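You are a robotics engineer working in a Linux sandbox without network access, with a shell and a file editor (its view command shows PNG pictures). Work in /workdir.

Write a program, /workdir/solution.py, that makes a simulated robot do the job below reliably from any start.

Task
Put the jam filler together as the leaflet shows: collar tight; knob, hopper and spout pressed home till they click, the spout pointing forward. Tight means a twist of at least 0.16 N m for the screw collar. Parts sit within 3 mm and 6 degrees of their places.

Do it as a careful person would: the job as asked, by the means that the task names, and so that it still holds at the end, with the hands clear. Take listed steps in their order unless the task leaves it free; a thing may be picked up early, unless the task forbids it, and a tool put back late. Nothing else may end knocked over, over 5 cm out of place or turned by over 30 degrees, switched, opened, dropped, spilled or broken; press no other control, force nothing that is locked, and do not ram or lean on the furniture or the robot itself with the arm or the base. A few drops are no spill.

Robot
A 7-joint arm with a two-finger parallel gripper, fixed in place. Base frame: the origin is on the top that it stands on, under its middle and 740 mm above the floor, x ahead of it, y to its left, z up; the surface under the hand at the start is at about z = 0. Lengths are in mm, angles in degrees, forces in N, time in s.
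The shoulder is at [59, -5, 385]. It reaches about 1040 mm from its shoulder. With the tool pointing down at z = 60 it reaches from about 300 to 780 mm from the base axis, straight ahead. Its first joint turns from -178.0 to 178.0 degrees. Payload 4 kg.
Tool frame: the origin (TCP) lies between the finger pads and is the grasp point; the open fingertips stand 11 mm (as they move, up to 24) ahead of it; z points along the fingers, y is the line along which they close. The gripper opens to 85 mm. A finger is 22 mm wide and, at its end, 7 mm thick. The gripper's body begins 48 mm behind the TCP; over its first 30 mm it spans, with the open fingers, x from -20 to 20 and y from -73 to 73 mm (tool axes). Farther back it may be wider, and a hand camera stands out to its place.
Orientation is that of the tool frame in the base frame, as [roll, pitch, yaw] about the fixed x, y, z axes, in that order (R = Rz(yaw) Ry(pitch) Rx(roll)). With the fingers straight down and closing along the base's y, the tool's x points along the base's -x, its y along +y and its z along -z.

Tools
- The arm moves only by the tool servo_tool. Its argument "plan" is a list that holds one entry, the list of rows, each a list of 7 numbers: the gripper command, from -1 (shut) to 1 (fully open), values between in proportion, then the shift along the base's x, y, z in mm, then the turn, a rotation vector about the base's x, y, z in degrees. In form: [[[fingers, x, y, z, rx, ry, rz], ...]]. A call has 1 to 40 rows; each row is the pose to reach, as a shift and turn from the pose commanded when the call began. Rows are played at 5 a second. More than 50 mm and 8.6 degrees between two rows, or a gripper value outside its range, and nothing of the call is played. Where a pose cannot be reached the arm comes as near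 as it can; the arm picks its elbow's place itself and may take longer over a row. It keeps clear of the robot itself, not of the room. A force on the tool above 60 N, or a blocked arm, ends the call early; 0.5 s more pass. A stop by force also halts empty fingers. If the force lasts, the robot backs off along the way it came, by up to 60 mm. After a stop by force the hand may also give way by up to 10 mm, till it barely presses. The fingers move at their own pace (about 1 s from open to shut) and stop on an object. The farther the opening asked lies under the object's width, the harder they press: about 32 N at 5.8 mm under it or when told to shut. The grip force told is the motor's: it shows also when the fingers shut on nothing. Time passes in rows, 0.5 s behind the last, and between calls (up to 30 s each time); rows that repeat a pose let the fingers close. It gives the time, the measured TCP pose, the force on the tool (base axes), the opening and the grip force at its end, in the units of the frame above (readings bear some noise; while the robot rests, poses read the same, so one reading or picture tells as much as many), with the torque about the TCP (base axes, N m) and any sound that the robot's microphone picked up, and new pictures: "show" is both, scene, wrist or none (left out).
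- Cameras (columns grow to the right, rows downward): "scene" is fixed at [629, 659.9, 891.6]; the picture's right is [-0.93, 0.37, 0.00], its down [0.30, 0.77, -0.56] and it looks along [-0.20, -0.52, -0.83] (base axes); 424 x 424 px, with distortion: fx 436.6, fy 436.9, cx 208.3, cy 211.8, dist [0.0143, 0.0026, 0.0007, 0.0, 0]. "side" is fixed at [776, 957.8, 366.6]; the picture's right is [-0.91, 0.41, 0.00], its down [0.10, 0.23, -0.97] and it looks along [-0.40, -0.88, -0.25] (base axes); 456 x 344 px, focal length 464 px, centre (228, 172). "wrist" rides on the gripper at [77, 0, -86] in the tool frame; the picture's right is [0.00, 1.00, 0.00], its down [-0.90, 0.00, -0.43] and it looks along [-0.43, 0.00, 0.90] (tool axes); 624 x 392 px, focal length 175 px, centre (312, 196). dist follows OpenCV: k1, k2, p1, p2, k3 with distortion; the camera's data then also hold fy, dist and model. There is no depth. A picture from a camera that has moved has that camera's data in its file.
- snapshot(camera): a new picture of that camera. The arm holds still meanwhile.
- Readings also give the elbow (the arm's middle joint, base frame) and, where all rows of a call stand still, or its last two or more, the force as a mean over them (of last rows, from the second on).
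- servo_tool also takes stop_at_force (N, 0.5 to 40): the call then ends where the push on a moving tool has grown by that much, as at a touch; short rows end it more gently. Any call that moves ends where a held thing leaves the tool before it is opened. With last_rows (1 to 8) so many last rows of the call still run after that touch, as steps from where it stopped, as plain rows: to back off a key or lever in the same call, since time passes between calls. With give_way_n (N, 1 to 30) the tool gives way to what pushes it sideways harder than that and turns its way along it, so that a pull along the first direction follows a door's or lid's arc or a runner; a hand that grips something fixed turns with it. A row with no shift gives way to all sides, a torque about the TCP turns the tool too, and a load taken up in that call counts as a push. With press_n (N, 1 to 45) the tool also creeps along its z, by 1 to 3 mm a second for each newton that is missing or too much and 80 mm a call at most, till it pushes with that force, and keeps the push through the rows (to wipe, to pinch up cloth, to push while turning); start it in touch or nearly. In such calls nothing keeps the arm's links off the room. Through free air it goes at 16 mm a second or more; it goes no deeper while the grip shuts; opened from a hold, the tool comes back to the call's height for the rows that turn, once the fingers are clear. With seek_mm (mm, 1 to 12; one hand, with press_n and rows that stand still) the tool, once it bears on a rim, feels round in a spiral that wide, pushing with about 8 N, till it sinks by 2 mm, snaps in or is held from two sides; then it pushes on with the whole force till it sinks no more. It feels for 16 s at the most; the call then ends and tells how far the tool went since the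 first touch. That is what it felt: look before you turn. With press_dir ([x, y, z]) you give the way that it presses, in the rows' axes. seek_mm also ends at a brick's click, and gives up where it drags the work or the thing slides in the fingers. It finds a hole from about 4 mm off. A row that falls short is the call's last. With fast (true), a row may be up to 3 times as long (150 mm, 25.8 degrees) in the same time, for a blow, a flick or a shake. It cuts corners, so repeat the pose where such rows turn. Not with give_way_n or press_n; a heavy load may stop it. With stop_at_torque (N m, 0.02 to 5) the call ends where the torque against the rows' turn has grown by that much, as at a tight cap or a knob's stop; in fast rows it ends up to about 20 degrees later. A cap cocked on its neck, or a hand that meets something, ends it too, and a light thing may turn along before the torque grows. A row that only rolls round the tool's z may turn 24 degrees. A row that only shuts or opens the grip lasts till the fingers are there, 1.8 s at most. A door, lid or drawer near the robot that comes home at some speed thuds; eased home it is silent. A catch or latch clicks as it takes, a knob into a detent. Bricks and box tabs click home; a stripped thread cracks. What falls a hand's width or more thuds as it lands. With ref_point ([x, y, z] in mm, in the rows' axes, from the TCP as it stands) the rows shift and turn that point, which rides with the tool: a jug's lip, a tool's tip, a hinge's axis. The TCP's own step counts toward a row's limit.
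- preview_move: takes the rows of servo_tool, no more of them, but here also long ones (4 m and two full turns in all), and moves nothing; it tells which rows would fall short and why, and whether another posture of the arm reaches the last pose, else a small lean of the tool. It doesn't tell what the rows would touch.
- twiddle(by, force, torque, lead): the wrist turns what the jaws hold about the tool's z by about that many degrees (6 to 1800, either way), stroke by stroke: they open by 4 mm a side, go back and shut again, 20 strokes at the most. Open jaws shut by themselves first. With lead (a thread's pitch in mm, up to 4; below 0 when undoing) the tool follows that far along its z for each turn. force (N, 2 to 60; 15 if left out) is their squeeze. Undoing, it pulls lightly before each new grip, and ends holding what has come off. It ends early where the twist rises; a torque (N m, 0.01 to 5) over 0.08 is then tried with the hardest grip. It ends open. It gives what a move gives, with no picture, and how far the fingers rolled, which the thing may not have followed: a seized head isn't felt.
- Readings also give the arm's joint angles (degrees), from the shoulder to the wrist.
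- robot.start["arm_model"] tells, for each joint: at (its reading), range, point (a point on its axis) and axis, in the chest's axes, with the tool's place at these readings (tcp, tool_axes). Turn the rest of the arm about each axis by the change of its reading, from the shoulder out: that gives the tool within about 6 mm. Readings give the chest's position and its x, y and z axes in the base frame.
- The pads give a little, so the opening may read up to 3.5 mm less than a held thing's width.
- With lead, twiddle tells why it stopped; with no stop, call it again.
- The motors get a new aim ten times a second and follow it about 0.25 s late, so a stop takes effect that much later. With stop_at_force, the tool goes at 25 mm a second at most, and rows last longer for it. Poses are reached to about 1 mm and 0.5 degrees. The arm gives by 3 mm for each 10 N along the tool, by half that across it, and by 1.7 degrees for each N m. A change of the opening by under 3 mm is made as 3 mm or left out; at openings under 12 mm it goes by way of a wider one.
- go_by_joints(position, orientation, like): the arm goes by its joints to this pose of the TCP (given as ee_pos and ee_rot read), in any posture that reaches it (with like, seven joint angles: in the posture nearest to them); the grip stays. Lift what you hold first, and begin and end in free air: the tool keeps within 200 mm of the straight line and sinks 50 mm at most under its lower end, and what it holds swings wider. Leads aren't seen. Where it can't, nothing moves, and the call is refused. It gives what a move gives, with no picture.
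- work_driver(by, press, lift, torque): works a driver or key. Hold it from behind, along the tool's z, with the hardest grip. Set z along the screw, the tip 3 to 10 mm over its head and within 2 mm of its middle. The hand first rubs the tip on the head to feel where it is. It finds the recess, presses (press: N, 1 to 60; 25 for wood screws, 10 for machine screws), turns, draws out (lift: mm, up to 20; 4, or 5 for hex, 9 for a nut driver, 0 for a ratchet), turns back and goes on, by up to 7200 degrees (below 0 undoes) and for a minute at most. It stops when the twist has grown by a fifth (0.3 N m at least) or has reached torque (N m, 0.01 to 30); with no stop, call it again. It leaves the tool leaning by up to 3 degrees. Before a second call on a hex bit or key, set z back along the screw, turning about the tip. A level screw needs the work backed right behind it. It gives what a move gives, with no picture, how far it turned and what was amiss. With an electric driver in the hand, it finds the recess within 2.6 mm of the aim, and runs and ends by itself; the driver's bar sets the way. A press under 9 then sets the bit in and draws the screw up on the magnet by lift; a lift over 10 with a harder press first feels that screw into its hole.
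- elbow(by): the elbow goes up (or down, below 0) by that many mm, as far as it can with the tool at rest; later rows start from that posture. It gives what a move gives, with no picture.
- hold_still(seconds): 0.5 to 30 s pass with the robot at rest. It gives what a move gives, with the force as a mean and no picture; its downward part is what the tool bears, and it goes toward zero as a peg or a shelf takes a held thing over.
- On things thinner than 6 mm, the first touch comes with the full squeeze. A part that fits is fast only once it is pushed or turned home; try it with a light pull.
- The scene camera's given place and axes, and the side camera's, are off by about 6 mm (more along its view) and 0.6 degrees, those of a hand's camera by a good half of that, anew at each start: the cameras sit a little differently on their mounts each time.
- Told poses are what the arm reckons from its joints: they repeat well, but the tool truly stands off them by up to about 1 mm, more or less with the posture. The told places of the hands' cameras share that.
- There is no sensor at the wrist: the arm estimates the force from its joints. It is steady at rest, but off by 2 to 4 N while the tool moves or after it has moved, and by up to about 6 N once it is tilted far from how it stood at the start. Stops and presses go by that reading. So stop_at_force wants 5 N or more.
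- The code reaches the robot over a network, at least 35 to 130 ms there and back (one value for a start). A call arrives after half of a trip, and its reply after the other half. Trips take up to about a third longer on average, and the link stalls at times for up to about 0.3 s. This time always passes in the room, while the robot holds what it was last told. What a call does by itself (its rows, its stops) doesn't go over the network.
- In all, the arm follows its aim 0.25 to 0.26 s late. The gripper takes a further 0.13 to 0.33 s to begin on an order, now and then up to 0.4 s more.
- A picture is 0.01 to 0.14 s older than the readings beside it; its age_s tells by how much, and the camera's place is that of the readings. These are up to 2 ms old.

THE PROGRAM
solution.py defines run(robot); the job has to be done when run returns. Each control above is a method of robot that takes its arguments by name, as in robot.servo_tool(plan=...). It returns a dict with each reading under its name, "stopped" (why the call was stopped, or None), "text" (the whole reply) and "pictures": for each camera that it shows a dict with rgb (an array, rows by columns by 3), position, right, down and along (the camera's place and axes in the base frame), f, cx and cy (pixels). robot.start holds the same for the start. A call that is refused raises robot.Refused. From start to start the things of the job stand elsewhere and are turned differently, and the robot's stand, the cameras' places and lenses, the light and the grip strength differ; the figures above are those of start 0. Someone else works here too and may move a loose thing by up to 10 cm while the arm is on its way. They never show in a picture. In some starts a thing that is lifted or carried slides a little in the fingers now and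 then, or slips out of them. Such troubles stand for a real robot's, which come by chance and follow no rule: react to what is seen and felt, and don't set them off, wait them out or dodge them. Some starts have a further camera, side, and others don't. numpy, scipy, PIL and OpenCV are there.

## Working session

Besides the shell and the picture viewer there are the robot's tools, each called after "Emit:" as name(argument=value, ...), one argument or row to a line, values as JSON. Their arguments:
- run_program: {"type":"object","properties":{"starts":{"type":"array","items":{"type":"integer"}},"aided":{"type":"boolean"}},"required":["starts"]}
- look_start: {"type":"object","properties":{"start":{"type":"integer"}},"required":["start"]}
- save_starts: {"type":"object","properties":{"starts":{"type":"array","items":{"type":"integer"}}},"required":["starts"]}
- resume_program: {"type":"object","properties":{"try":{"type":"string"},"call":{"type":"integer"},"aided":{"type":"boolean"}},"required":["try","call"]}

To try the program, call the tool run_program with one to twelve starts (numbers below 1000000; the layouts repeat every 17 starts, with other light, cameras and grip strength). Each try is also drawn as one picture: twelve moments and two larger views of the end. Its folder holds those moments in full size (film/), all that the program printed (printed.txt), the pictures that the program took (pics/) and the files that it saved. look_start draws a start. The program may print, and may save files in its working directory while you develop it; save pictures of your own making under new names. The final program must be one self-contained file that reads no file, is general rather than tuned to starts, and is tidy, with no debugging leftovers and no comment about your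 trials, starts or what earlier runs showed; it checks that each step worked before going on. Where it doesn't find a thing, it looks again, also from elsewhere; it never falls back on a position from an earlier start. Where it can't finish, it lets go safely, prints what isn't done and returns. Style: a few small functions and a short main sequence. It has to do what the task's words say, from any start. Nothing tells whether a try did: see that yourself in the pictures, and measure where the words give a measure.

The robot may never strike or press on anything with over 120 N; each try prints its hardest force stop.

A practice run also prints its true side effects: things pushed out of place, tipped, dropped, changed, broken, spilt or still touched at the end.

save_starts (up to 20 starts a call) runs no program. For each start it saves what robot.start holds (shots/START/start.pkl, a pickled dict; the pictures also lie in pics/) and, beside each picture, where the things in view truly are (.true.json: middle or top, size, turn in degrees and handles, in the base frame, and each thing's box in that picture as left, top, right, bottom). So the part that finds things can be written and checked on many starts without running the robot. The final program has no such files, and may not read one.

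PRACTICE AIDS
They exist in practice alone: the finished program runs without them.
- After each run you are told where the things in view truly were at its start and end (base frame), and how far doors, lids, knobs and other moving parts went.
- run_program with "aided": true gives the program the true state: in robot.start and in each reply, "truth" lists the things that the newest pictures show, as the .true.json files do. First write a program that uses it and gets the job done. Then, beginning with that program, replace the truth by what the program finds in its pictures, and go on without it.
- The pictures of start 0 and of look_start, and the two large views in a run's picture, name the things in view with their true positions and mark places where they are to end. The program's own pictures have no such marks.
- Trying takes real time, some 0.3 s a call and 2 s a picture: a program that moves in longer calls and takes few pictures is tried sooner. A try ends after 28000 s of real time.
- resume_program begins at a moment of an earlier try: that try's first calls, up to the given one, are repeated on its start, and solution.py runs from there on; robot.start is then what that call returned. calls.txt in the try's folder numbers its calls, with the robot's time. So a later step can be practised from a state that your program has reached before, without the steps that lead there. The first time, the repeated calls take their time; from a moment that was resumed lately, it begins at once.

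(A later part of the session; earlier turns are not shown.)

```bash
cd /workdir && wc -l src/*.py && cat build.sh && cat src/g_job.py
```

```text
  267 src/a_geometry.py
  114 src/b_vision.py
  212 src/c_find.py
   77 src/d_scene.py
  172 src/e_arm.py
  113 src/f_plan.py
  600 src/g_job.py
 1555 total
# usage: sh build.sh final | sh build.sh dev [RESUME tuple] [UNTIL]
cd /workdir
if [ "$1" = final ]; then cat src/*.py | grep -v '^ *note(' > solution.py
else (cat src/*.py; cat dev/hook.py; echo "RESUME=${2:-None}"; echo "UNTIL=${3:-None}"; echo "DEV_TRIES=${4:-2}"; echo "OFFSET=${5:-0}"; echo "DROP=${6:-()}") > solution.py; fi
python -c "import ast;ast.parse(open('solution.py').read())" && wc -l solution.py


# ---------------------------------------------------------------- looking

# The least evidence for a thing, in the order in which they are searched for.
ENOUGH = {"base": 0.15, "holder": 0.15, "hopper": 0.2, "lid": 0.22, "collar": 0.18, "knob": 0.22, "ball": 0.15, "plunger": 0.15,
          "spout": 0.05, "spring": 0.05}


def likely_middles(picture):
    """Places on the top round which the fixed camera sees most red and blue, the best first."""
    view, steps = View(picture), np.arange(-900, 901, 6)
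    grid = np.stack(np.meshgrid(steps, steps, [10]), -1)[:, :, 0] + SHOULDER * X
    radius = np.linalg.norm((grid - SHOULDER)[..., :2], axis=2)
    weight = cv2.GaussianBlur(view.sample(view.paint("red") + view.paint("blue"), grid) * (radius < 900), (0, 0), 20)
    while True:
        middle = grid.reshape(-1, 3)[(weight * (radius > 250)).argmax()]
        weight[np.linalg.norm(grid - middle, axis=2) < 250] = 0
        yield middle


def overview(arm, scene, middle, spread):
    """Pictures from high up, from a ring round a place."""
    ring = [(-1, -0.8, -110), (0, -1.2, -75), (0.9, -0.6, -35), (0.1, 0, 0), (0.9, 0.6, 35), (0, 1.2, 75), (-1, 0.8, 110)]
    views = []
    for out, aside, twist in ring[::-1] if arm.twist > 0 else ring:
        axes = hand_axes(bearing(middle - SHOULDER) + twist)
        place = middle + turn(bearing(middle - SHOULDER) * Z) @ [out * spread, aside * spread, 0] - axes @ CAMERA
        tool = from_polar(np.clip(polar(pose(place, axes), twist), [280, -180, 310, -140, 0, 0, 0], [670, 180, 310, 140, 0, 0, 0]))
        if scene.clearance(to_world(tool, arm.points())).min() > 20:
            arm.travel(tool, scene)
            views.append(arm.look())
    if len(views) < 2:
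        raise Trouble("there is no room to look from")
    return views


def take_stock(scene, views, middle, names, fallen):
    """Searches the views for things and notes those that show."""
    for name in names:
        frame, evidence = search(name, views, scene, middle, 520 if fallen or name == "base" else 370, fallen)
        note("survey", name, frame, evidence)
        if evidence > ENOUGH[name]:
            scene.frames[name] = frame


def recalibrate(arm, views):
    """Corrects the hand camera's place by the views. Returns the spots that show in two of them."""
    pairs = feature_matches(views)
    arm.fix = arm.fix + calibrate(pairs)
    for view in views:
        view.correct(arm.fix)
    points, miss, sine = triangulate(pairs)
    return points[(abs(miss) < 1) & (sine > 0.12)]


def survey(arm, scene, name):
    """Finds the base, the parts and what else stands about."""
    arm.grip(85)
    for middle in islice(likely_middles(arm.robot.start["pictures"]["scene"]), 4):
        views = overview(arm, scene, middle, 150)
        scene.others = STAND + find_leaflet(recalibrate(arm, views))
        scene.views, scene.clutter = views, cKDTree(np.r_[find_clutter(views, middle), scene.clutter.data])
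        take_stock(scene, views, middle, [name], False)
        if name in scene.frames:
            take_stock(scene, views, heart_of(scene, name), [other for other in ENOUGH if other != name], False)
            close = look_at(arm, scene, to_world(scene.frames[name], [0, -70, 20]), (0, 35, 35, 35))
            scene.others = STAND + find_leaflet(recalibrate(arm, views + close))
            return refit_base(arm, scene, close)
    raise Trouble("the filler's base wasn't found")


def look_at(arm, scene, point, slants):
    views = []
    for slant in slants:
        arm.travel(viewpoint(scene, arm, point, slant, views), scene)
        views.append(arm.look())
    return views


def heart_of(scene, name):
    return to_world(scene.frames[name], SHAPES[name].heart)


def fit_anyhow(scene, name, frame, views):
    """Fits a part that may lean on something."""
    shape = SHAPES[name]
    frame, evidence = fit(shape, frame, views, 1.5 * freedom_of(shape, frame, False), scene.things([name]), 0.002)
    return frame, evidence * likeness(shape, frame, views, scene)


def look_closely(arm, scene, name):
    """Looks for a part where it was last seen, then round about. Tells whether it is about where it was."""
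    place = heart_of(scene, name)
    views = look_at(arm, scene, place, (0, 40, 40) if name == "spout" else (0, 40))
    frame, evidence = search(name, views, scene, place, 60 if name == "spout" else 20, True)
    note("close", name, frame, evidence)
    if evidence < ENOUGH[name] + 0.06:
        frame, evidence = max((frame, evidence), search(name, views, scene, place, 180, True), key=itemgetter(1))
        note("wider", name, frame, evidence)
    if evidence < ENOUGH[name]:
        frame, evidence = max((fit_anyhow(scene, name, start, views) for start in (frame, scene.frames[name])), key=itemgetter(1))
        note("wider", name, frame, evidence, text="anyhow")
    if evidence < ENOUGH[name]:
        del scene.frames[name]
        return False
    scene.frames[name] = frame
    return np.linalg.norm(heart_of(scene, name) - place) < 25


def locate(arm, scene, name):
    """Finds a loose part from close by, looking over the whole place again where it isn't near."""
    for x, y, spread in ((0, -60, 150), (0, -120, 220), (280, -100, 150), (-280, -100, 150), (0, -300, 150), (0, -60, 80)):
        if name not in scene.frames:
            middle = to_world(scene.frames["base"], (x, y, 0))
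            take_stock(scene, overview(arm, scene, middle, spread), middle, [name], True)
        if name in scene.frames and look_closely(arm, scene, name):
            return
    raise Trouble(f"the {name} wasn't found")


def covers_of(arm, scene, name):
    """What may hide a thing from the camera."""
    return scene.things([name, arm.held]) + ([(SHAPES[arm.held], arm.tool @ arm.hold)] if arm.held else [])


def refit_base(arm, scene, views):
    """Takes the base's place, and with it that of the parts on it, from new views. Returns the change."""
    shape, old, covers = SHAPES["base"], scene.frames["base"], covers_of(arm, scene, "base")
    if sum(in_sight(shape, old, view, covers) for view in views) < 0.18:
        return np.eye(4)
    frame, evidence = refit(shape, old, views, steps_of([X, Y, 0.7 * Z], [0.3 * Z]), steps_of([4 * X, 4 * Y], [2 * Z]), covers)
    note("refit", "base", frame, evidence, text=f"sight {sum(in_sight(shape, old, view, covers) for view in views):.2f}")
    if evidence < 0.2:
        frame, evidence = max((frame, evidence), search("base", views, scene, old[:3, 3], 150), key=itemgetter(1))
        note("wider", "base", frame, evidence)
    if evidence < ENOUGH["base"]:
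        raise Trouble("the base isn't in sight")
    change = frame @ np.linalg.inv(old)
    for name in ["base", *scene.fitted]:
        scene.frames[name] = change @ scene.frames[name]
    return change


def refit_rod(arm, scene, views):
    """Takes the place of the plunger, which has some play in the barrel, from new views."""
    scene.frames["plunger"], evidence = fit(SHAPES["plunger"], scene.frames["plunger"], views, steps_of([0.7 * X, 0.7 * Y]),
                                            covers_of(arm, scene, "plunger"), 0.01)
    note("refit", "plunger", scene.frames["plunger"], evidence)


def refit_held(arm, view):
    """Takes from a view how the held part sits. One view tells no depth, so a slide is taken to have gone down."""
    x, y, z = arm.tool[:3, :3].T
    shape, frame = SHAPES[arm.held], arm.tool @ arm.hold
    axis, rolls = frame[:3, 2], arm.held == "spout"
    if rolls and arm.gap < 21.3:
        frame, evidence = fit_on_flats(frame, view)
    else:
        frame, evidence = refit(shape, frame, [view], steps_of([0.7 * x, 0.4 * y, 0.4 * z], [3 * axis if rolls else 0.5 * y]),
                                steps_of([0.5 * x, 0.4 * y, 4 * np.cross(y, np.cross(y, Z))], [6 * axis if rolls else 1.5 * y]))
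    note("held", arm.held, frame, evidence, arm.tool @ arm.hold, text=arm.gap)
< truncated lines 214-347 >
...ss(tool[:3, 1], -Z), tool[:3, 1] * [1, 1, 0]])) * SEATS[name].step
        if any(lower(arm, name, moved(tool, probe @ aside)) for probe in np.array(probes)):
            return
    raise Trouble(f"the {name} doesn't go in")


def seen_seated(arm, scene, name, slants):
    """Looks whether a part sits in its seat, and notes how."""
    shape, seat, sunk = SHAPES[name], SEATS[name], name in SUNK
    scene.frames[name] = seat_frame(scene, name, seat.end)
    views = look_at(arm, scene, to_world(scene.frames[name], shape.skin[:, 2].max() * Z), slants)
    refit_base(arm, scene, views)
    frames = np.array([seat_frame(scene, name, seat.end + rise, spin) for rise in range(THREAD + 1 if name == "collar" else 1)
                       for spin in range(0, 360, 360 if shape.round else 3)])
    expected = frames[rough_match(shape, frames, views, 1).argmax()]
    steps = steps_of([X, Y, Z / 2 if sunk else 3 * Z], [] if shape.round else [2 * X, 2 * Y, 3 * Z])
    frame, evidence = fit(shape, expected, views, steps, covers_of(arm, scene, name), 0.005)
    coloured = shape.colour == "steel" or paint_match(shape, frame[None], views)[0] > 0.3
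    note("seated", name, frame, evidence, expected, text=f"paint {paint_match(shape, frame[None], views)[0]:.2f}")
    scene.frames[name] = frame
    return coloured and evidence > 0.13 and (sunk or np.linalg.norm((frame - expected)[:3, 3]) < 3)


def check_seat(arm, scene, name):
    """Makes sure that a part sits in its seat, by a second look where the first doesn't show it."""
    scene.fitted.add(name)
    if not any(seen_seated(arm, scene, name, slants) for slants in ([(0,), (0, 0)] if name in SUNK else [(55, 0), (30, 55, 55)])):
        scene.fitted.remove(name)
        raise Trouble(f"the {name} doesn't sit in its place")


def free_spot(scene, name):
    """A bare, roomy place on the top, within easy reach and near the base."""
    steps = np.arange(-350, 351, 10)
    grid = np.stack(np.meshgrid(steps, steps, [0]), -1)[:, :, 0] + scene.frames["base"][:3, 3]
    room = np.minimum(cv2.distanceTransform(np.pad(scene.bare(grid), 1).astype(np.uint8), cv2.DIST_L2, 3)[1:-1, 1:-1] * 10 - 30,
                      scene.clearance(grid + 12 * Z, [name], 120))
    reach = np.linalg.norm((grid - SHOULDER)[..., :2], axis=2)
    return grid.reshape(-1, 3)[(room - np.maximum(abs(reach - 480) - 100, 0) / 2).argmax()]


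def lay_down(arm, scene, tool):
    """Sets the held part down on the top."""
    arm.travel(moved(tool, 30 * Z), scene)
    arm.line(moved(tool, -1 * Z), 3, stop_at_force=7)
    let_go(arm, scene)


def put_by(arm, scene):
    """Sets the held part down on a free spot, the way up that it was taken."""
    spot, heart = free_spot(scene, arm.held), to_world(arm.hold, SHAPES[arm.held].heart)
    tools = np.array([pose(spot - axes @ heart, axes) for axes in turn(np.outer(np.arange(0, 360, 15), Z)) @ arm.taken_with[:3, :3]])
    tools[:, 2, 3] += 1 - batch(tools, arm.points())[..., 2].min(1)
    costs = np.minimum(strain(scene, tools, arm.gap, arm.gap + RELEASE_BY, arm.held), 60) + 100 * (posture(tools)[1] < 0)
    lay_down(arm, scene, moved(tools[costs.argmin()], -2 * Z))


def aside_plan(scene, name):
    """How to lay a part down anew so that it can be taken to its seat, or None. The spout may be let go just above the top."""
    shape, spot, goals, costs = SHAPES[name], free_spot(scene, name), [], []
    ways = list(product(range(0, 360, 15), [0]) if shape.round else product((-12, 0, 12), range(0, 21, 4)))
    for frame in [moved(frame, spot) for way in rests(name, True) for frame in way[::2] if abs(frame[2, 1]) < 0.5]:
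        onward = seat_plan(scene, name, frame)
        for spin, rise in ways if onward else ():
            goal = moved(frame @ pose(axes=turn(spin * Z)), rise * Z)
            if to_world(goal, shape.skin)[:, 2].min() > -1.5:
                goals.append(goal)
                costs.append(onward.cost + rise / 2 + (not shape.round) * abs(spin) / 6)
    return best_plan(scene, name, scene.frames[name], np.array(goals), np.array(costs)) if goals else None


def set_aside(arm, scene, name, plan):
    if not plan:
        raise Trouble(f"the {name} can't be grasped where it lies")
    note("aside", name, plan.goal, plan.cost, text=f"width {plan.grasp.width} rank {plan.grasp.cost} z {to_world(plan.goal, SHAPES[name].skin)[:, 2].min():.1f}")
    pick(arm, scene, name, plan.grasp)
    lay_down(arm, scene, plan.goal @ np.linalg.inv(arm.hold))


def slide_clear(arm, scene, name):
    """Draws the spout away from what it lies against, with shut fingers on its hexagon."""
    skin, heart, ways = to_world(scene.frames[name], SHAPES[name].skin), heart_of(scene, name), ring(Z, 24)
    paths = skin + np.outer(np.arange(5, 41, 5), ways).reshape(-1, len(ways), 1, 3)
    room = np.minimum(scene.clearance(paths, [name], 20).min(2), 0.5 * np.arange(5, 41, 5)[:, None]).mean(0)
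    way = ways[(room + 15 * scene.bare(paths[-1]).mean(1) + 2 * ways @ unit(free_spot(scene, name) - heart)).argmax()]
    tool = upright_hand(scene, name, heart + 20 * Z, 0, 0, range(0, 360, 15), (0, -15, 15, -30, 30))
    note("slide", name, tool, 0, text=way)
    arm.grip(0)
    arm.travel(moved(tool, 30 * Z), scene)
    if not arm.line(moved(tool, -16 * Z), 3, stop_at_force=6):
        raise Trouble(f"the {name} isn't where it was")
    arm.follow([moved(arm.tool, max(far, 0) * way) for far in range(-24, 41, 4)], press_n=9, press_dir=[0, 0, -1])
    scene.frames[name] = moved(scene.frames[name], (arm.tool - tool)[:3, 3] * [1, 1, 0])
    arm.line(moved(arm.tool, 40 * Z))
    arm.grip(50)


def part_in_the_way(scene, name):
    """The loose part without which there would be most ways to grasp another, or None."""
    def ways_without(other):
        emptier = copy(scene)
        emptier.frames = {key: frame for key, frame in scene.frames.items() if key != other}
        return len(picks(emptier, name, scene.frames[name]))

    return max([None, *(set(SEATS) & set(scene.frames) - scene.fitted - {name})], key=ways_without)


def make_ready(arm, scene, name):
    """Finds a part and the plan to take it to its seat, laying it down anew or making room for the hand where needed."""
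    for _ in range(5):
        locate(arm, scene, name)
        direct = seat_plan(scene, name, scene.frames[name])
        detour = None if direct and direct.cost < 25 else aside_plan(scene, name)
        if direct and (not detour or direct.cost < detour.cost + 5):
            return direct
        if detour and (detour.cost < 45 or name != "spout"):
            set_aside(arm, scene, name, detour)
        elif other := part_in_the_way(scene, name):
            locate(arm, scene, other)
            set_aside(arm, scene, other, aside_plan(scene, other))
        elif name == "spout":
            slide_clear(arm, scene, name)
        else:
            raise Trouble(f"the {name} can't be grasped where it lies")
    raise Trouble(f"the {name} doesn't come to lie so that it can be put in")


def back_off(arm, scene):
    """Sets down what is held and takes the open hand up."""
    if arm.held:
        arm.line(moved(arm.tool, 30 * Z))
        put_by(arm, scene)
    arm.grip(arm.gap + RELEASE_BY)
    arm.line(arm.tool @ pose(-np.clip(230 - arm.tool[2, 3], 10, 70) * Z))


def upright_hand(scene, name, point, width, opening, headings, tilts=(0,)):
    """The easiest tool pose with the fingers down and their tips at a point."""
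    axes = [hand_axes(bearing(scene.frames["base"][:3, 0]) + heading, tilt) for heading in headings for tilt in tilts]
    tools = np.array([pose(point - fingertip(width) * a[:, 2], a) for a in axes])
    costs = strain(scene, tools, width, opening, name) + abs(posture(tools)[0]) / 100
    if costs.min() == np.inf:
        raise Trouble(f"the {name} can't be reached")
    return tools[costs.argmin()]


def approach(arm, scene, tool, opening, height):
    """Comes down to a pose at the filler after a last look at the base. Returns that pose, corrected."""
    arm.grip(opening)
    arm.travel(moved(tool, height * Z), scene)
    corrected = refit_base(arm, scene, [arm.look()]) @ tool
    if np.linalg.norm((corrected - tool)[:3, 3]) > 4:
        raise Trouble("the base has moved")
    if arm.line(corrected, 6, stop_at_force=10):
        raise Trouble("the fingers met something on their way down")
    arm.settle(corrected)
    return corrected


# ---------------------------------------------------------------- the steps

def put(arm, scene, name):
    """Puts a loose part into its seat. One that slips out right above its seat may have fallen into it."""
    try:
        plan = make_ready(arm, scene, name)
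        note("plan", name, plan.goal, plan.cost, text=f"tilt {angle_between((plan.goal @ plan.grasp.tool)[:3, 2], -Z):.0f} width {plan.grasp.width} rank {plan.grasp.cost}")
        pick(arm, scene, name, plan.grasp)
        insert(arm, scene, name)
        let_go(arm, scene)
    except Lost:
        if np.linalg.norm((arm.tool @ arm.hold - seat_frame(scene, name, 0))[:2, 3]) > 25:
            del scene.frames[name]
            raise
        back_off(arm, scene)
    check_seat(arm, scene, name)


def screw(arm, scene, name, way):
    """Turns the collar down (way 1) till the twist stops it twice running, or back up (way -1). Tells whether it stopped."""
    tool = upright_hand(scene, name, seat_frame(scene, name, SEATS[name].end + 10)[:3, 3], 49, 63, range(0, 360, 15))
    tool, stops = approach(arm, scene, tool, 63, 70), 0
    for _ in range(8 if way > 0 else 1):
        reply = arm.note(arm.robot.twiddle(by=600 * way, force=30, torque=0.3 if way > 0 else 0.6, lead=3 * way))
        note("twiddle", name, arm.tool, arm.tool[2, 3], text=reply["text"][reply["text"].find("fingers rolled"):])
        stops = stops + 1 if "twist" in (reply["stopped"] or "") else 0
        arm.grip(63)
        if stops == 2:
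            break
        arm.line(tool)
    arm.line(moved(arm.tool, 75 * Z))
    return stops == 2


def tighten(arm, scene, name):
    """Screws the collar tight. Undoes it if it binds before it is down."""
    stopped = screw(arm, scene, name, 1)
    check_seat(arm, scene, name)
    down = to_local(seat_frame(scene, name, SEATS[name].end), scene.frames[name][:3, 3])[2] < 3
    if not down:
        screw(arm, scene, name, -1)
    if not (stopped and down):
        raise Trouble("the collar isn't tight")


def turn_nozzle(arm, scene, name, spin, goal):
    """Takes the loose spout by its nozzle and turns it toward a goal. Returns the spin to which one grip reached."""
    spins = np.linspace(spin, goal, int(abs(spin - goal) / 5) + 2)
    arc = np.array([seat_frame(scene, name, SEATS[name].end, s) for s in spins])
    options = [grasp for radius in (32, 45) for grasp in pinches(np.array([0, -radius, 52]), X, 8, 6, 0) if grasp.tool[2, 2] < -0.8]
    costs = np.array([strain(scene, arc @ grasp.tool, 8, 22, name) for grasp in options])
    reached = (np.cumsum(costs, 1) < np.inf).sum(1)
    best = min(range(len(options)), key=lambda i: (-reached[i], costs[i, :reached[i]].sum()))
    if reached[best] < 2:
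        raise Trouble("the spout's nozzle can't be reached")
    note("turn", name, arc[0], spin, text=f"{reached[best]} of {len(arc)}")
    tools = arc[:reached[best]] @ options[best].tool
    tools = approach(arm, scene, tools[0], 22, 30) @ np.linalg.inv(tools[0]) @ tools
    arm.grip(0)
    arm.follow([*tools, tools[-1]])
    arm.settle(tools[-1])
    arm.grip(22)
    arm.line(arm.tool @ pose(-30 * Z), 10)
    return spins[reached[best] - 1]


def point_forward(arm, scene, name):
    """Turns the spout till it is seen to point forward, allowing for how far it was left off the last aim."""
    bias = 0
    for tolerance in (2.5, 2.5, 3, 3.5, 4):
        spin = spin_of(scene, scene.frames[name])
        if abs(spin) < tolerance or arm.clicked:
            return
        aimed = turn_nozzle(arm, scene, name, spin - bias, -bias)
        check_seat(arm, scene, name)
        bias = np.clip(spin_of(scene, scene.frames[name]) - aimed, -5, 5)
    raise Trouble("the spout doesn't point forward")


# The forces with which a part is pressed, and how far it is rocked in the base's x and y meanwhile.
PUSHES = [(24, 0, 0), (26, 0, 0), (30, 0, 0), (30, 0, 1.5), (30, 1.5, 0), (30, -1.5, 0), (32, 0, -1)]


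def press_home(arm, scene, name):
    """Presses the knob on its top, the spout on its bend or the hopper on its floor with shut fingers till it clicks."""
    if not arm.clicked:
        spot, height = {"knob": ((0, 0, 28), 20), "spout": ((0, -5, 58), 20), "hopper": ((0, 0, 42.5), 75)}[name]
        tool = upright_hand(scene, name, to_world(seat_frame(scene, name, SEATS[name].end), spot), 0, 0,
                            range(0, 360, 180 if name == "spout" else 15), (0, -5, 5))
        tool = approach(arm, scene, moved(tool, 8 * Z), 0, height)
        arm.line(moved(tool, -12 * Z), 2, stop_at_force=7)
        sag = 3 * (name == "spout")  # the loose spout leans toward its nozzle
        for force, x, y in PUSHES:
            if not arm.clicked:
                shift = (tool[:3, 3] + scene.frames["base"][:3, :3] @ [x, y + sag, 0] - arm.tool[:3, 3]) * [1, 1, 0]
                arm.follow([moved(arm.tool, share * shift) for share in np.linspace(0, 1, 7)], press_n=force, press_dir=[0, 0, -1])
                note("push", name, arm.tool, force, text=f"{arm.clicked} {arm.reply['ft_force']} {((arm.tool - tool)[:3, 3] @ scene.frames['base'][:3, :3]).round(1)}")
        arm.line(moved(tool, height * Z))
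    check_seat(arm, scene, name)
    if not arm.clicked:
        raise Trouble(f"the {name} didn't click")


FINISHING = {"collar": [tighten], "knob": [press_home], "spout": [point_forward, press_home], "hopper": [press_home]}
TRIES = 10


def install(arm, scene, name):
    if name not in scene.fitted:
        put(arm, scene, name)
    for finish in FINISHING.get(name, []):
        finish(arm, scene, name)


def persist(step, arm, scene, name):
    """Does a step, backing off and trying again after trouble. Tells whether it worked."""
    for attempt in range(TRIES):
        try:
            if attempt:
                back_off(arm, scene)
            step(arm, scene, name)
            return True
        except (Trouble, arm.robot.Refused) as trouble:
            print(f"{name}: {trouble}")
    return False


def give_up(arm, scene, steps):
    """Lets go safely and tells what is left."""
    for _ in range(3):
        with suppress(Trouble, arm.robot.Refused):
            back_off(arm, scene)
            break
    print("Not done:", ", ".join(f"{step.__name__} {name}" for step, name in steps))


STEPS = [(survey, "base")] + [(install, name) for name in SEATS]


def run(robot):
    arm, scene = Arm(robot), Scene()
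    for index, (step, name) in enumerate(STEPS):
        if not persist(step, arm, scene, name):
            give_up(arm, scene, STEPS[index:])
            return
    print("The jam filler is put together.")
```

```bash
cd /workdir && cat src/e_arm.py
```

```text
# ---------------------------------------------------------------- the arm

class Trouble(Exception):
    """A step didn't go as it should."""


class Lost(Trouble):
    """A part slipped out of the fingers."""


def hand_axes(heading, tilt=0):
    """Fingers down and the camera toward heading, then tilted about the line along which they close."""
    return turn(heading * Z) @ np.diag([1.0, -1, -1]) @ turn(tilt * Y)


def joints(tools):
    """For each tool pose, the stretch from the shoulder to the wrist and the angles of the elbow and the wrist's joints."""
    x, y, z = (tools[:, :3, 3] - HAND * tools[:, :3, 2] - SHOULDER).T
    stretch = np.sqrt(x * x + y * y + z * z)
    elbow = np.arccos(np.clip((stretch ** 2 - UPPER_ARM ** 2 - FOREARM ** 2) / (2 * UPPER_ARM * FOREARM), -1, 1))
    slope = np.arctan2(np.hypot(x, y), z) - np.arctan2(FOREARM * np.sin(elbow), UPPER_ARM + FOREARM * np.cos(elbow)) + elbow
    wrist = Rotation.from_euler("ZY", np.c_[np.arctan2(y, x), slope]).inv().as_matrix() @ tools[:, :3, :3]
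    return stretch, *np.degrees([elbow, np.arctan2(wrist[:, 1, 2], wrist[:, 0, 2]), np.arccos(np.clip(wrist[:, 2, 2], -1, 1)),
                                 np.arctan2(wrist[:, 2, 1], -wrist[:, 2, 0])])


def posture(tools):
    """For each tool pose, the hand's twist and about how many degrees the joints stay from their limits."""
    stretch, elbow, swivel, bend, roll = joints(tools)
    twist, straight = wrap(180 - roll - swivel), np.clip(1 - bend / 25, 0, 1)
    swivel = wrap(swivel + 180 * (abs(swivel) > 100)) * (1 - straight)
    return twist, np.min([(REACH - 3 - stretch) / 2, 142 - elbow, 112 - bend, 100 - abs(swivel), 140 - abs(twist + swivel),
                          155 - abs(twist)], 0)


def overbent(tools):
    """For each tool pose, by how much the elbow or the wrist would be bent too far."""
    _, elbow, _, bend, _ = joints(tools)
    return np.maximum(np.maximum(elbow - 143, bend - 114), 0)


def polar(tool, near=0):
    """A tool pose as radius, azimuth, height, twist and tilt, with the twist near a given one."""
    offset, lean = tool[:3, 3] - SHOULDER, np.cross(-Z, tool[:3, 2])
    heading = bearing(turn(-unit(lean) * angle_between(-Z, tool[:3, 2])) @ tool[:3, 0])
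    twist = near + wrap(heading - bearing(offset) - near)
    return np.r_[np.hypot(*offset[:2]), bearing(offset), tool[2, 3], twist, rotation_vector(hand_axes(heading).T @ tool[:3, :3])]


def from_polar(c):
    """The tool pose, drawn in and set upright as far as the arm's joints need."""
    out = turn(c[1] * Z) @ X
    tools = np.tile(pose(SHOULDER * X + c[0] * out + c[2] * Z), (41, 1, 1))
    tools[:, :3, :3] = hand_axes(c[1] + c[3]) @ turn(np.outer(np.linspace(1, 0, 41), c[4:]))
    wrists = tools[:, :3, 3] - HAND * tools[:, :3, 2] - SHOULDER
    spare = np.sqrt(np.maximum(REACH ** 2 - (wrists ** 2).sum(1) + (wrists @ out) ** 2, 0)) - wrists @ out
    tools[:, :3, 3] += np.outer(np.minimum(spare, 0), out)
    return tools[overbent(tools).argmin()]


def span(a, b):
    """The level distance between two polar poses."""
    return np.hypot(b[0] - a[0], np.radians(b[1] - a[1]) * max(a[0], b[0]))


def sweep(corners, step):
    """Tool poses along a chain of polar poses, about a step apart."""
    tools = [from_polar(corners[0])]
    for a, b in pairwise(corners):
        d = b - a
        count = int(np.ceil(max(np.hypot(span(a, b), d[2]) / step, (abs(d[1] + d[3]) + np.linalg.norm(d[4:])) / 8) - 0.01))
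        tools += [from_polar(c) for c in np.linspace(a, b, count + 1)[1:]]
    return tools


def way_across(a, b, low, top):
    """Corners from above one polar pose, at a low height, to above another, at the top height.

    The hand goes upright in between, as a tilt that circled round the forearm would wind the wrist over.
    """
    foot, crest = (b + (a - b) * min(far / (span(a, b) + 1), 1) for far in (90 + (top - low) / 1.5, 90))
    short = span(a, b) < 40 and np.linalg.norm((a - b)[3:]) < 25
    corners = (a, low, True), (a, low, short), (foot, low, short), (crest, top, short), (b, top, short), (b, top, True)
    return [np.r_[c[:2], height, c[3], c[4:] * tilted] for c, height, tilted in corners]


def between(a, b, step, angle):
    """Poses on the straight way from one pose to another."""
    shift, swing = b[:3, 3] - a[:3, 3], rotation_vector(b[:3, :3] @ a[:3, :3].T)
    count = int(max(np.linalg.norm(shift) / step, np.linalg.norm(swing) / angle)) + 1
    return [pose(a[:3, 3] + share * shift, turn(share * swing) @ a[:3, :3]) for share in np.linspace(0, 1, count + 1)[1:]]


class Arm:
    """The robot's arm, with the last readings, its camera's correction and what it holds."""

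    def __init__(self, robot):
        self.robot, self.opening, self.fix = robot, 85, np.zeros(6)
        self.held, self.hold, self.taken_with, self.clicked = None, None, None, False
        self.note(robot.start)

    def note(self, reply):
        self.reply, self.gap, self.twist = reply, reply["finger_gap"], sum(reply["joint angles"][4::2])
        self.tool = pose(reply["ee_pos"], Rotation.from_euler("xyz", reply["ee_rot"], degrees=True).as_matrix())
        self.clicked |= any(line.startswith("heard") and ("snap" in line or "click" in line) for line in reply["text"].split("\n"))
        return reply

    def follow(self, tools, **options):
        """Plays tool poses as rows. Returns why they were stopped, if they were."""
        start, fingers = self.tool, self.opening / 42.5 - 1
        tools = [tool for a, b in pairwise([start, *tools]) for tool in between(a, b, 45, 8.2)]
        for first in range(0, len(tools), 40):
            rows = [[fingers, *(t[:3, 3] - start[:3, 3]), *rotation_vector(t[:3, :3] @ start[:3, :3].T)] for t in tools[first:first + 40]]
            self.note(self.robot.servo_tool(plan=[np.round(rows, 3).tolist()], **options))
            if self.held and (self.gap < 2.5 or "left the tool" in (self.reply["stopped"] or "")):
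                lost, self.held = self.held, None
                raise Lost(f"the {lost} left the fingers")
            if self.reply["stopped"]:
                return self.reply["stopped"]
            start = tools[first:first + 40][-1]

    def line(self, goal, step=15, **options):
        return self.follow(between(self.tool, goal, step, 6) + [goal], **options)

    def settle(self, goal):
        """Works off what the joints' friction leaves of a move."""
        for _ in range(3):
            if np.abs(goal - self.tool)[:3, 3].max() > 0.25 or np.abs(goal - self.tool)[:3, :3].max() > 0.004:
                self.line(goal)

    def grip(self, opening):
        self.opening = float(np.clip(opening, 0, 85))
        self.follow([self.tool] * 2)

    def look(self):
        return View(self.robot.snapshot(camera="wrist")["pictures"]["wrist"], self.tool, self.gap, self.fix)

    def points(self):
        """Points on the hand and on what it holds, in the tool frame."""
        load = [to_world(self.hold, SHAPES[self.held].skin)] if self.held else []
        return np.concatenate(finger_links(self.gap) + [HAND_BODY] + load)

    def clear_way(self, ways, scene):
        """The first of some ways, given by their corners, that is clear; else the clearest."""
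        rooms = []
        for corners in ways:
            tools = np.array(sweep(corners, 30))
            points = batch(tools, self.points())
            room = min(scene.clearance(points, [self.held]).min(), points[..., 2].min() - 15, 25 - overbent(tools).max())
            if room == 25:
                return corners
            rooms.append((room, corners))
        room, corners = max(rooms, key=itemgetter(0))
        if room < 3:
            raise Trouble("there is no clear way")
        return corners

    def travel(self, goal, scene):
        """Goes to a pose by the lowest clear way. A load is carried gently and stays low till it is near."""
        a, b = polar(self.tool, self.twist), polar(goal)
        corners = self.clear_way((way_across(a, b, top, top) for top in np.arange(max(a[2], b[2]), max(a[2], b[2], 400) + 21, 20)), scene)
        if self.held:
            top = corners[-1][2]
            corners = self.clear_way((way_across(a, b, low, top) for low in [*np.arange(a[2], top, 20), top]), scene)
        way = sweep([a, *corners, b], 24 if self.held else 40)
        if stopped := self.follow(way[1:] + way[-1:] * 2):
            reached = np.linalg.norm((np.array(way) - self.tool)[:, :3, 3], axis=1).argmin()
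            self.follow(way[:reached][:-4:-1])
        if stopped or np.linalg.norm((self.tool - way[-1])[:3, 3]) > 8:
            raise Trouble(f"the arm didn't get there ({stopped or 'out of reach'})")
```

```bash
cd /workdir && sed -n 135,280p src/g_job.py
```

```text
        frame, evidence = max((frame, evidence), search("base", views, scene, old[:3, 3], 150), key=itemgetter(1))
        note("wider", "base", frame, evidence)
    if evidence < ENOUGH["base"]:
        raise Trouble("the base isn't in sight")
    change = frame @ np.linalg.inv(old)
    for name in ["base", *scene.fitted]:
        scene.frames[name] = change @ scene.frames[name]
    return change


def refit_rod(arm, scene, views):
    """Takes the place of the plunger, which has some play in the barrel, from new views."""
    scene.frames["plunger"], evidence = fit(SHAPES["plunger"], scene.frames["plunger"], views, steps_of([0.7 * X, 0.7 * Y]),
                                            covers_of(arm, scene, "plunger"), 0.01)
    note("refit", "plunger", scene.frames["plunger"], evidence)


def refit_held(arm, view):
    """Takes from a view how the held part sits. One view tells no depth, so a slide is taken to have gone down."""
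    x, y, z = arm.tool[:3, :3].T
    shape, frame = SHAPES[arm.held], arm.tool @ arm.hold
    axis, rolls = frame[:3, 2], arm.held == "spout"
    if rolls and arm.gap < 21.3:
        frame, evidence = fit_on_flats(frame, view)
    else:
        frame, evidence = refit(shape, frame, [view], steps_of([0.7 * x, 0.4 * y, 0.4 * z], [3 * axis if rolls else 0.5 * y]),
                                steps_of([0.5 * x, 0.4 * y, 4 * np.cross(y, np.cross(y, Z))], [6 * axis if rolls else 1.5 * y]))
    note("held", arm.held, frame, evidence, arm.tool @ arm.hold, text=arm.gap)
    arm.hold = np.linalg.inv(arm.tool) @ frame


def fit_on_flats(frame, view):
    """Fits the held spout whose hexagon has rolled onto its flats, either way round."""
    closing, axis = view.tool[:3, 1], frame[:3, 2]
    out, askew = np.cross(closing, axis), bearing(closing @ frame[:3, :3]) % 60
    starts = [moved(frame @ pose(axes=turn(roll * Z)), shift * out) for roll in (askew, askew - 60) if abs(roll) < 45 for shift in (-3, 0, 3)]
    steps = steps_of([1.5 * out, 0.4 * closing, 1.5 * axis], [2 * axis, 2 * closing])
    return max((fit(SHAPES["spout"], start, [view], steps, stiffness=0.005) for start in starts), key=itemgetter(1))


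# ---------------------------------------------------------------- handling

# In the base's frame, whose front faces -y: a part's x, the heights of its foot where it meets its seat,
# where it may be let go and where it ends, and the step in which it is tried round about when it bears on the rim.
Seat = namedtuple("Seat", "x mouth free end step")
SEATS = {"spring": Seat(24, 105, 91, 45, 2.5), "plunger": Seat(24, 105, 81, 81, 2), "collar": Seat(24, 152, 99, 93.5, 1.5),
         "knob": Seat(24, 165, 153, 153, 1.5), "spout": Seat(72, 60, 51, 44, 1.5), "ball": Seat(-56, 66, 62, 26, 3),
         "hopper": Seat(-56, 60, 45, 45, 1.8), "lid": Seat(-56, 145, 138, 138, 2.2)}
ON_ROD = ("collar", "knob")
SUNK = ("spring", "ball")  # these show only from above
THREAD = 12  # how much higher the collar may rest while it is loose

# The tries in steps toward the camera, where a picture tells least, and across. Each round begins with a new look.
LATTICE = sorted(((i + j % 2 / 2, 0.87 * j) for i in range(-4, 5) for j in range(-2, 3)), key=lambda p: np.hypot(p[0] / 2.3, p[1]))
PROBES = LATTICE[:9], LATTICE[:1] + LATTICE[9:23]


def seat_frame(scene, name, height, spin=0):
    return scene.frames["base"] @ pose((SEATS[name].x, 0, height), turn(spin * Z))


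def spin_of(scene, frame):
    """How far a part is turned from the base, by the way round that keeps the spout's nozzle off the barrel."""
    return wrap(bearing(frame[:3, 0]) - bearing(scene.frames["base"][:3, 0]) - 90) + 90


def seats(scene, name):
    """The frames in which a part may be let go in its seat, and their costs. The spout's nozzle has to stay off the barrel."""
    spins = np.arange(-45, 196, 15) if name == "spout" else np.arange(0, 360, 15)
    return (np.array([seat_frame(scene, name, SEATS[name].free, spin) for spin in spins]),
            (name == "spout") * ((spins != 0) * 3 + abs(spins) / 60))


def seat_plan(scene, name, frame):
    """How to take a part from a frame to its seat, or None. A tilted hand has too poor a hold on the hopper's wall."""
    return best_plan(scene, name, frame, *seats(scene, name), 20 if name == "hopper" else 56)


def pick(arm, scene, name, grasp):
    """Takes a part, after a last look from right above it, and lifts it clear."""
    shape, frame, heart = SHAPES[name], scene.frames[name], heart_of(scene, name)
    tool = frame @ grasp.tool
    lowest = to_world(tool, np.concatenate(finger_links(grasp.width)))[:, 2].min()
    above = (to_world(frame, shape.skin)[:, 2].max() - lowest + 18) * Z
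    arm.grip(grasp.width + OPEN_BY)
    arm.travel(moved(tool, above), scene)
    view = arm.look()
    seen, evidence = fit(shape, frame, [view], freedom_of(shape, frame, True) / 2, covers_of(arm, scene, name))
    note("hover", name, seen, evidence, frame)
    if evidence < 0.1 or np.linalg.norm(np.cross(to_world(seen, shape.heart) - heart, unit(heart - view.eye))) > 4.5:
        raise Trouble(f"the {name} isn't where it was")
    if arm.line(moved(tool, 8 * Z), stop_at_force=10) or arm.line(tool, 4, stop_at_force=10):
        raise Trouble(f"the fingers met something on the way to the {name}")
    arm.settle(tool)
    arm.grip(0)
    if abs(arm.gap - grasp.width) > 4:
        raise Trouble(f"the fingers closed to {arm.gap} mm on the {name}")
    hold = np.linalg.inv(arm.tool) @ frame
    arm.held, arm.hold, arm.taken_with = name, moved(hold, Y * (np.linalg.inv(grasp.tool)[1, 3] - hold[1, 3])), tool
    arm.clicked = False
    if arm.line(moved(arm.tool, 12 * Z), 4, stop_at_force=12):
        let_go(arm, scene)
        raise Trouble(f"the {name} is stuck")
    arm.line(moved(arm.tool, 20 * Z), 10)


def let_go(arm, scene):
    """Opens the fingers a little and draws them back clear of the part."""
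    name, arm.held = arm.held, None
    scene.frames[name] = arm.tool @ arm.hold
    arm.grip(arm.gap + RELEASE_BY)
    fingers, shares = to_world(arm.tool, np.concatenate(finger_links(arm.gap))), np.linspace(0.1, 1, 10)[:, None, None]
    way = max((-40 * arm.tool[:3, 2], 40 * Z), key=lambda way: scene.clearance(fingers + shares * way, most=1).min())
    arm.line(moved(arm.tool, way), 10)


def seat_tool(arm, scene, name):
    """The easiest tool pose for letting go of the part in its seat, the way that it sits in the fingers."""
    frames, costs = seats(scene, name)
    tools = frames @ np.linalg.inv(arm.hold)
    costs = (costs + np.minimum(strain(scene, tools, arm.gap, arm.gap + RELEASE_BY, name), 60) + 100 * (posture(tools)[1] < 0)
             + np.linalg.norm(rotation_vector(tools[:, :3, :3] @ arm.tool[:3, :3].T), axis=1) / 60)
    return tools[costs.argmin()]


def aim(arm, scene, name):
    """Brings the held part right over its seat. Returns the tool's pose for letting it go."""
    depth = SEATS[name].mouth - SEATS[name].free
    arm.travel(moved(seat_tool(arm, scene, name), (depth + 55) * Z), scene)
    for height in (14, 3):
        view = arm.look()
        refit_held(arm, view)
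        refit_base(arm, scene, [view])
        tool = seat_tool(arm, scene, name)
        if name in ON_ROD:
            refit_rod(arm, scene, [view])
            tool = moved(tool, (to_world(scene.frames["plunger"], 84 * Z) - to_world(tool @ arm.hold, 0 * Z)) * [1, 1, 0])
        above = moved(tool, (depth + height) * Z)
        near = np.linalg.norm((tool - arm.tool)[:2, 3]) < 10 and np.abs(tool - arm.tool)[:3, :3].max() < 0.35
        arm.line(above) if near else arm.travel(above, scene)
    return tool


def lower(arm, name, tool):
    """Lowers the held part into its seat, or lifts it again if it bears on the rim. Tells whether it went in."""
    seat = SEATS[name]
```

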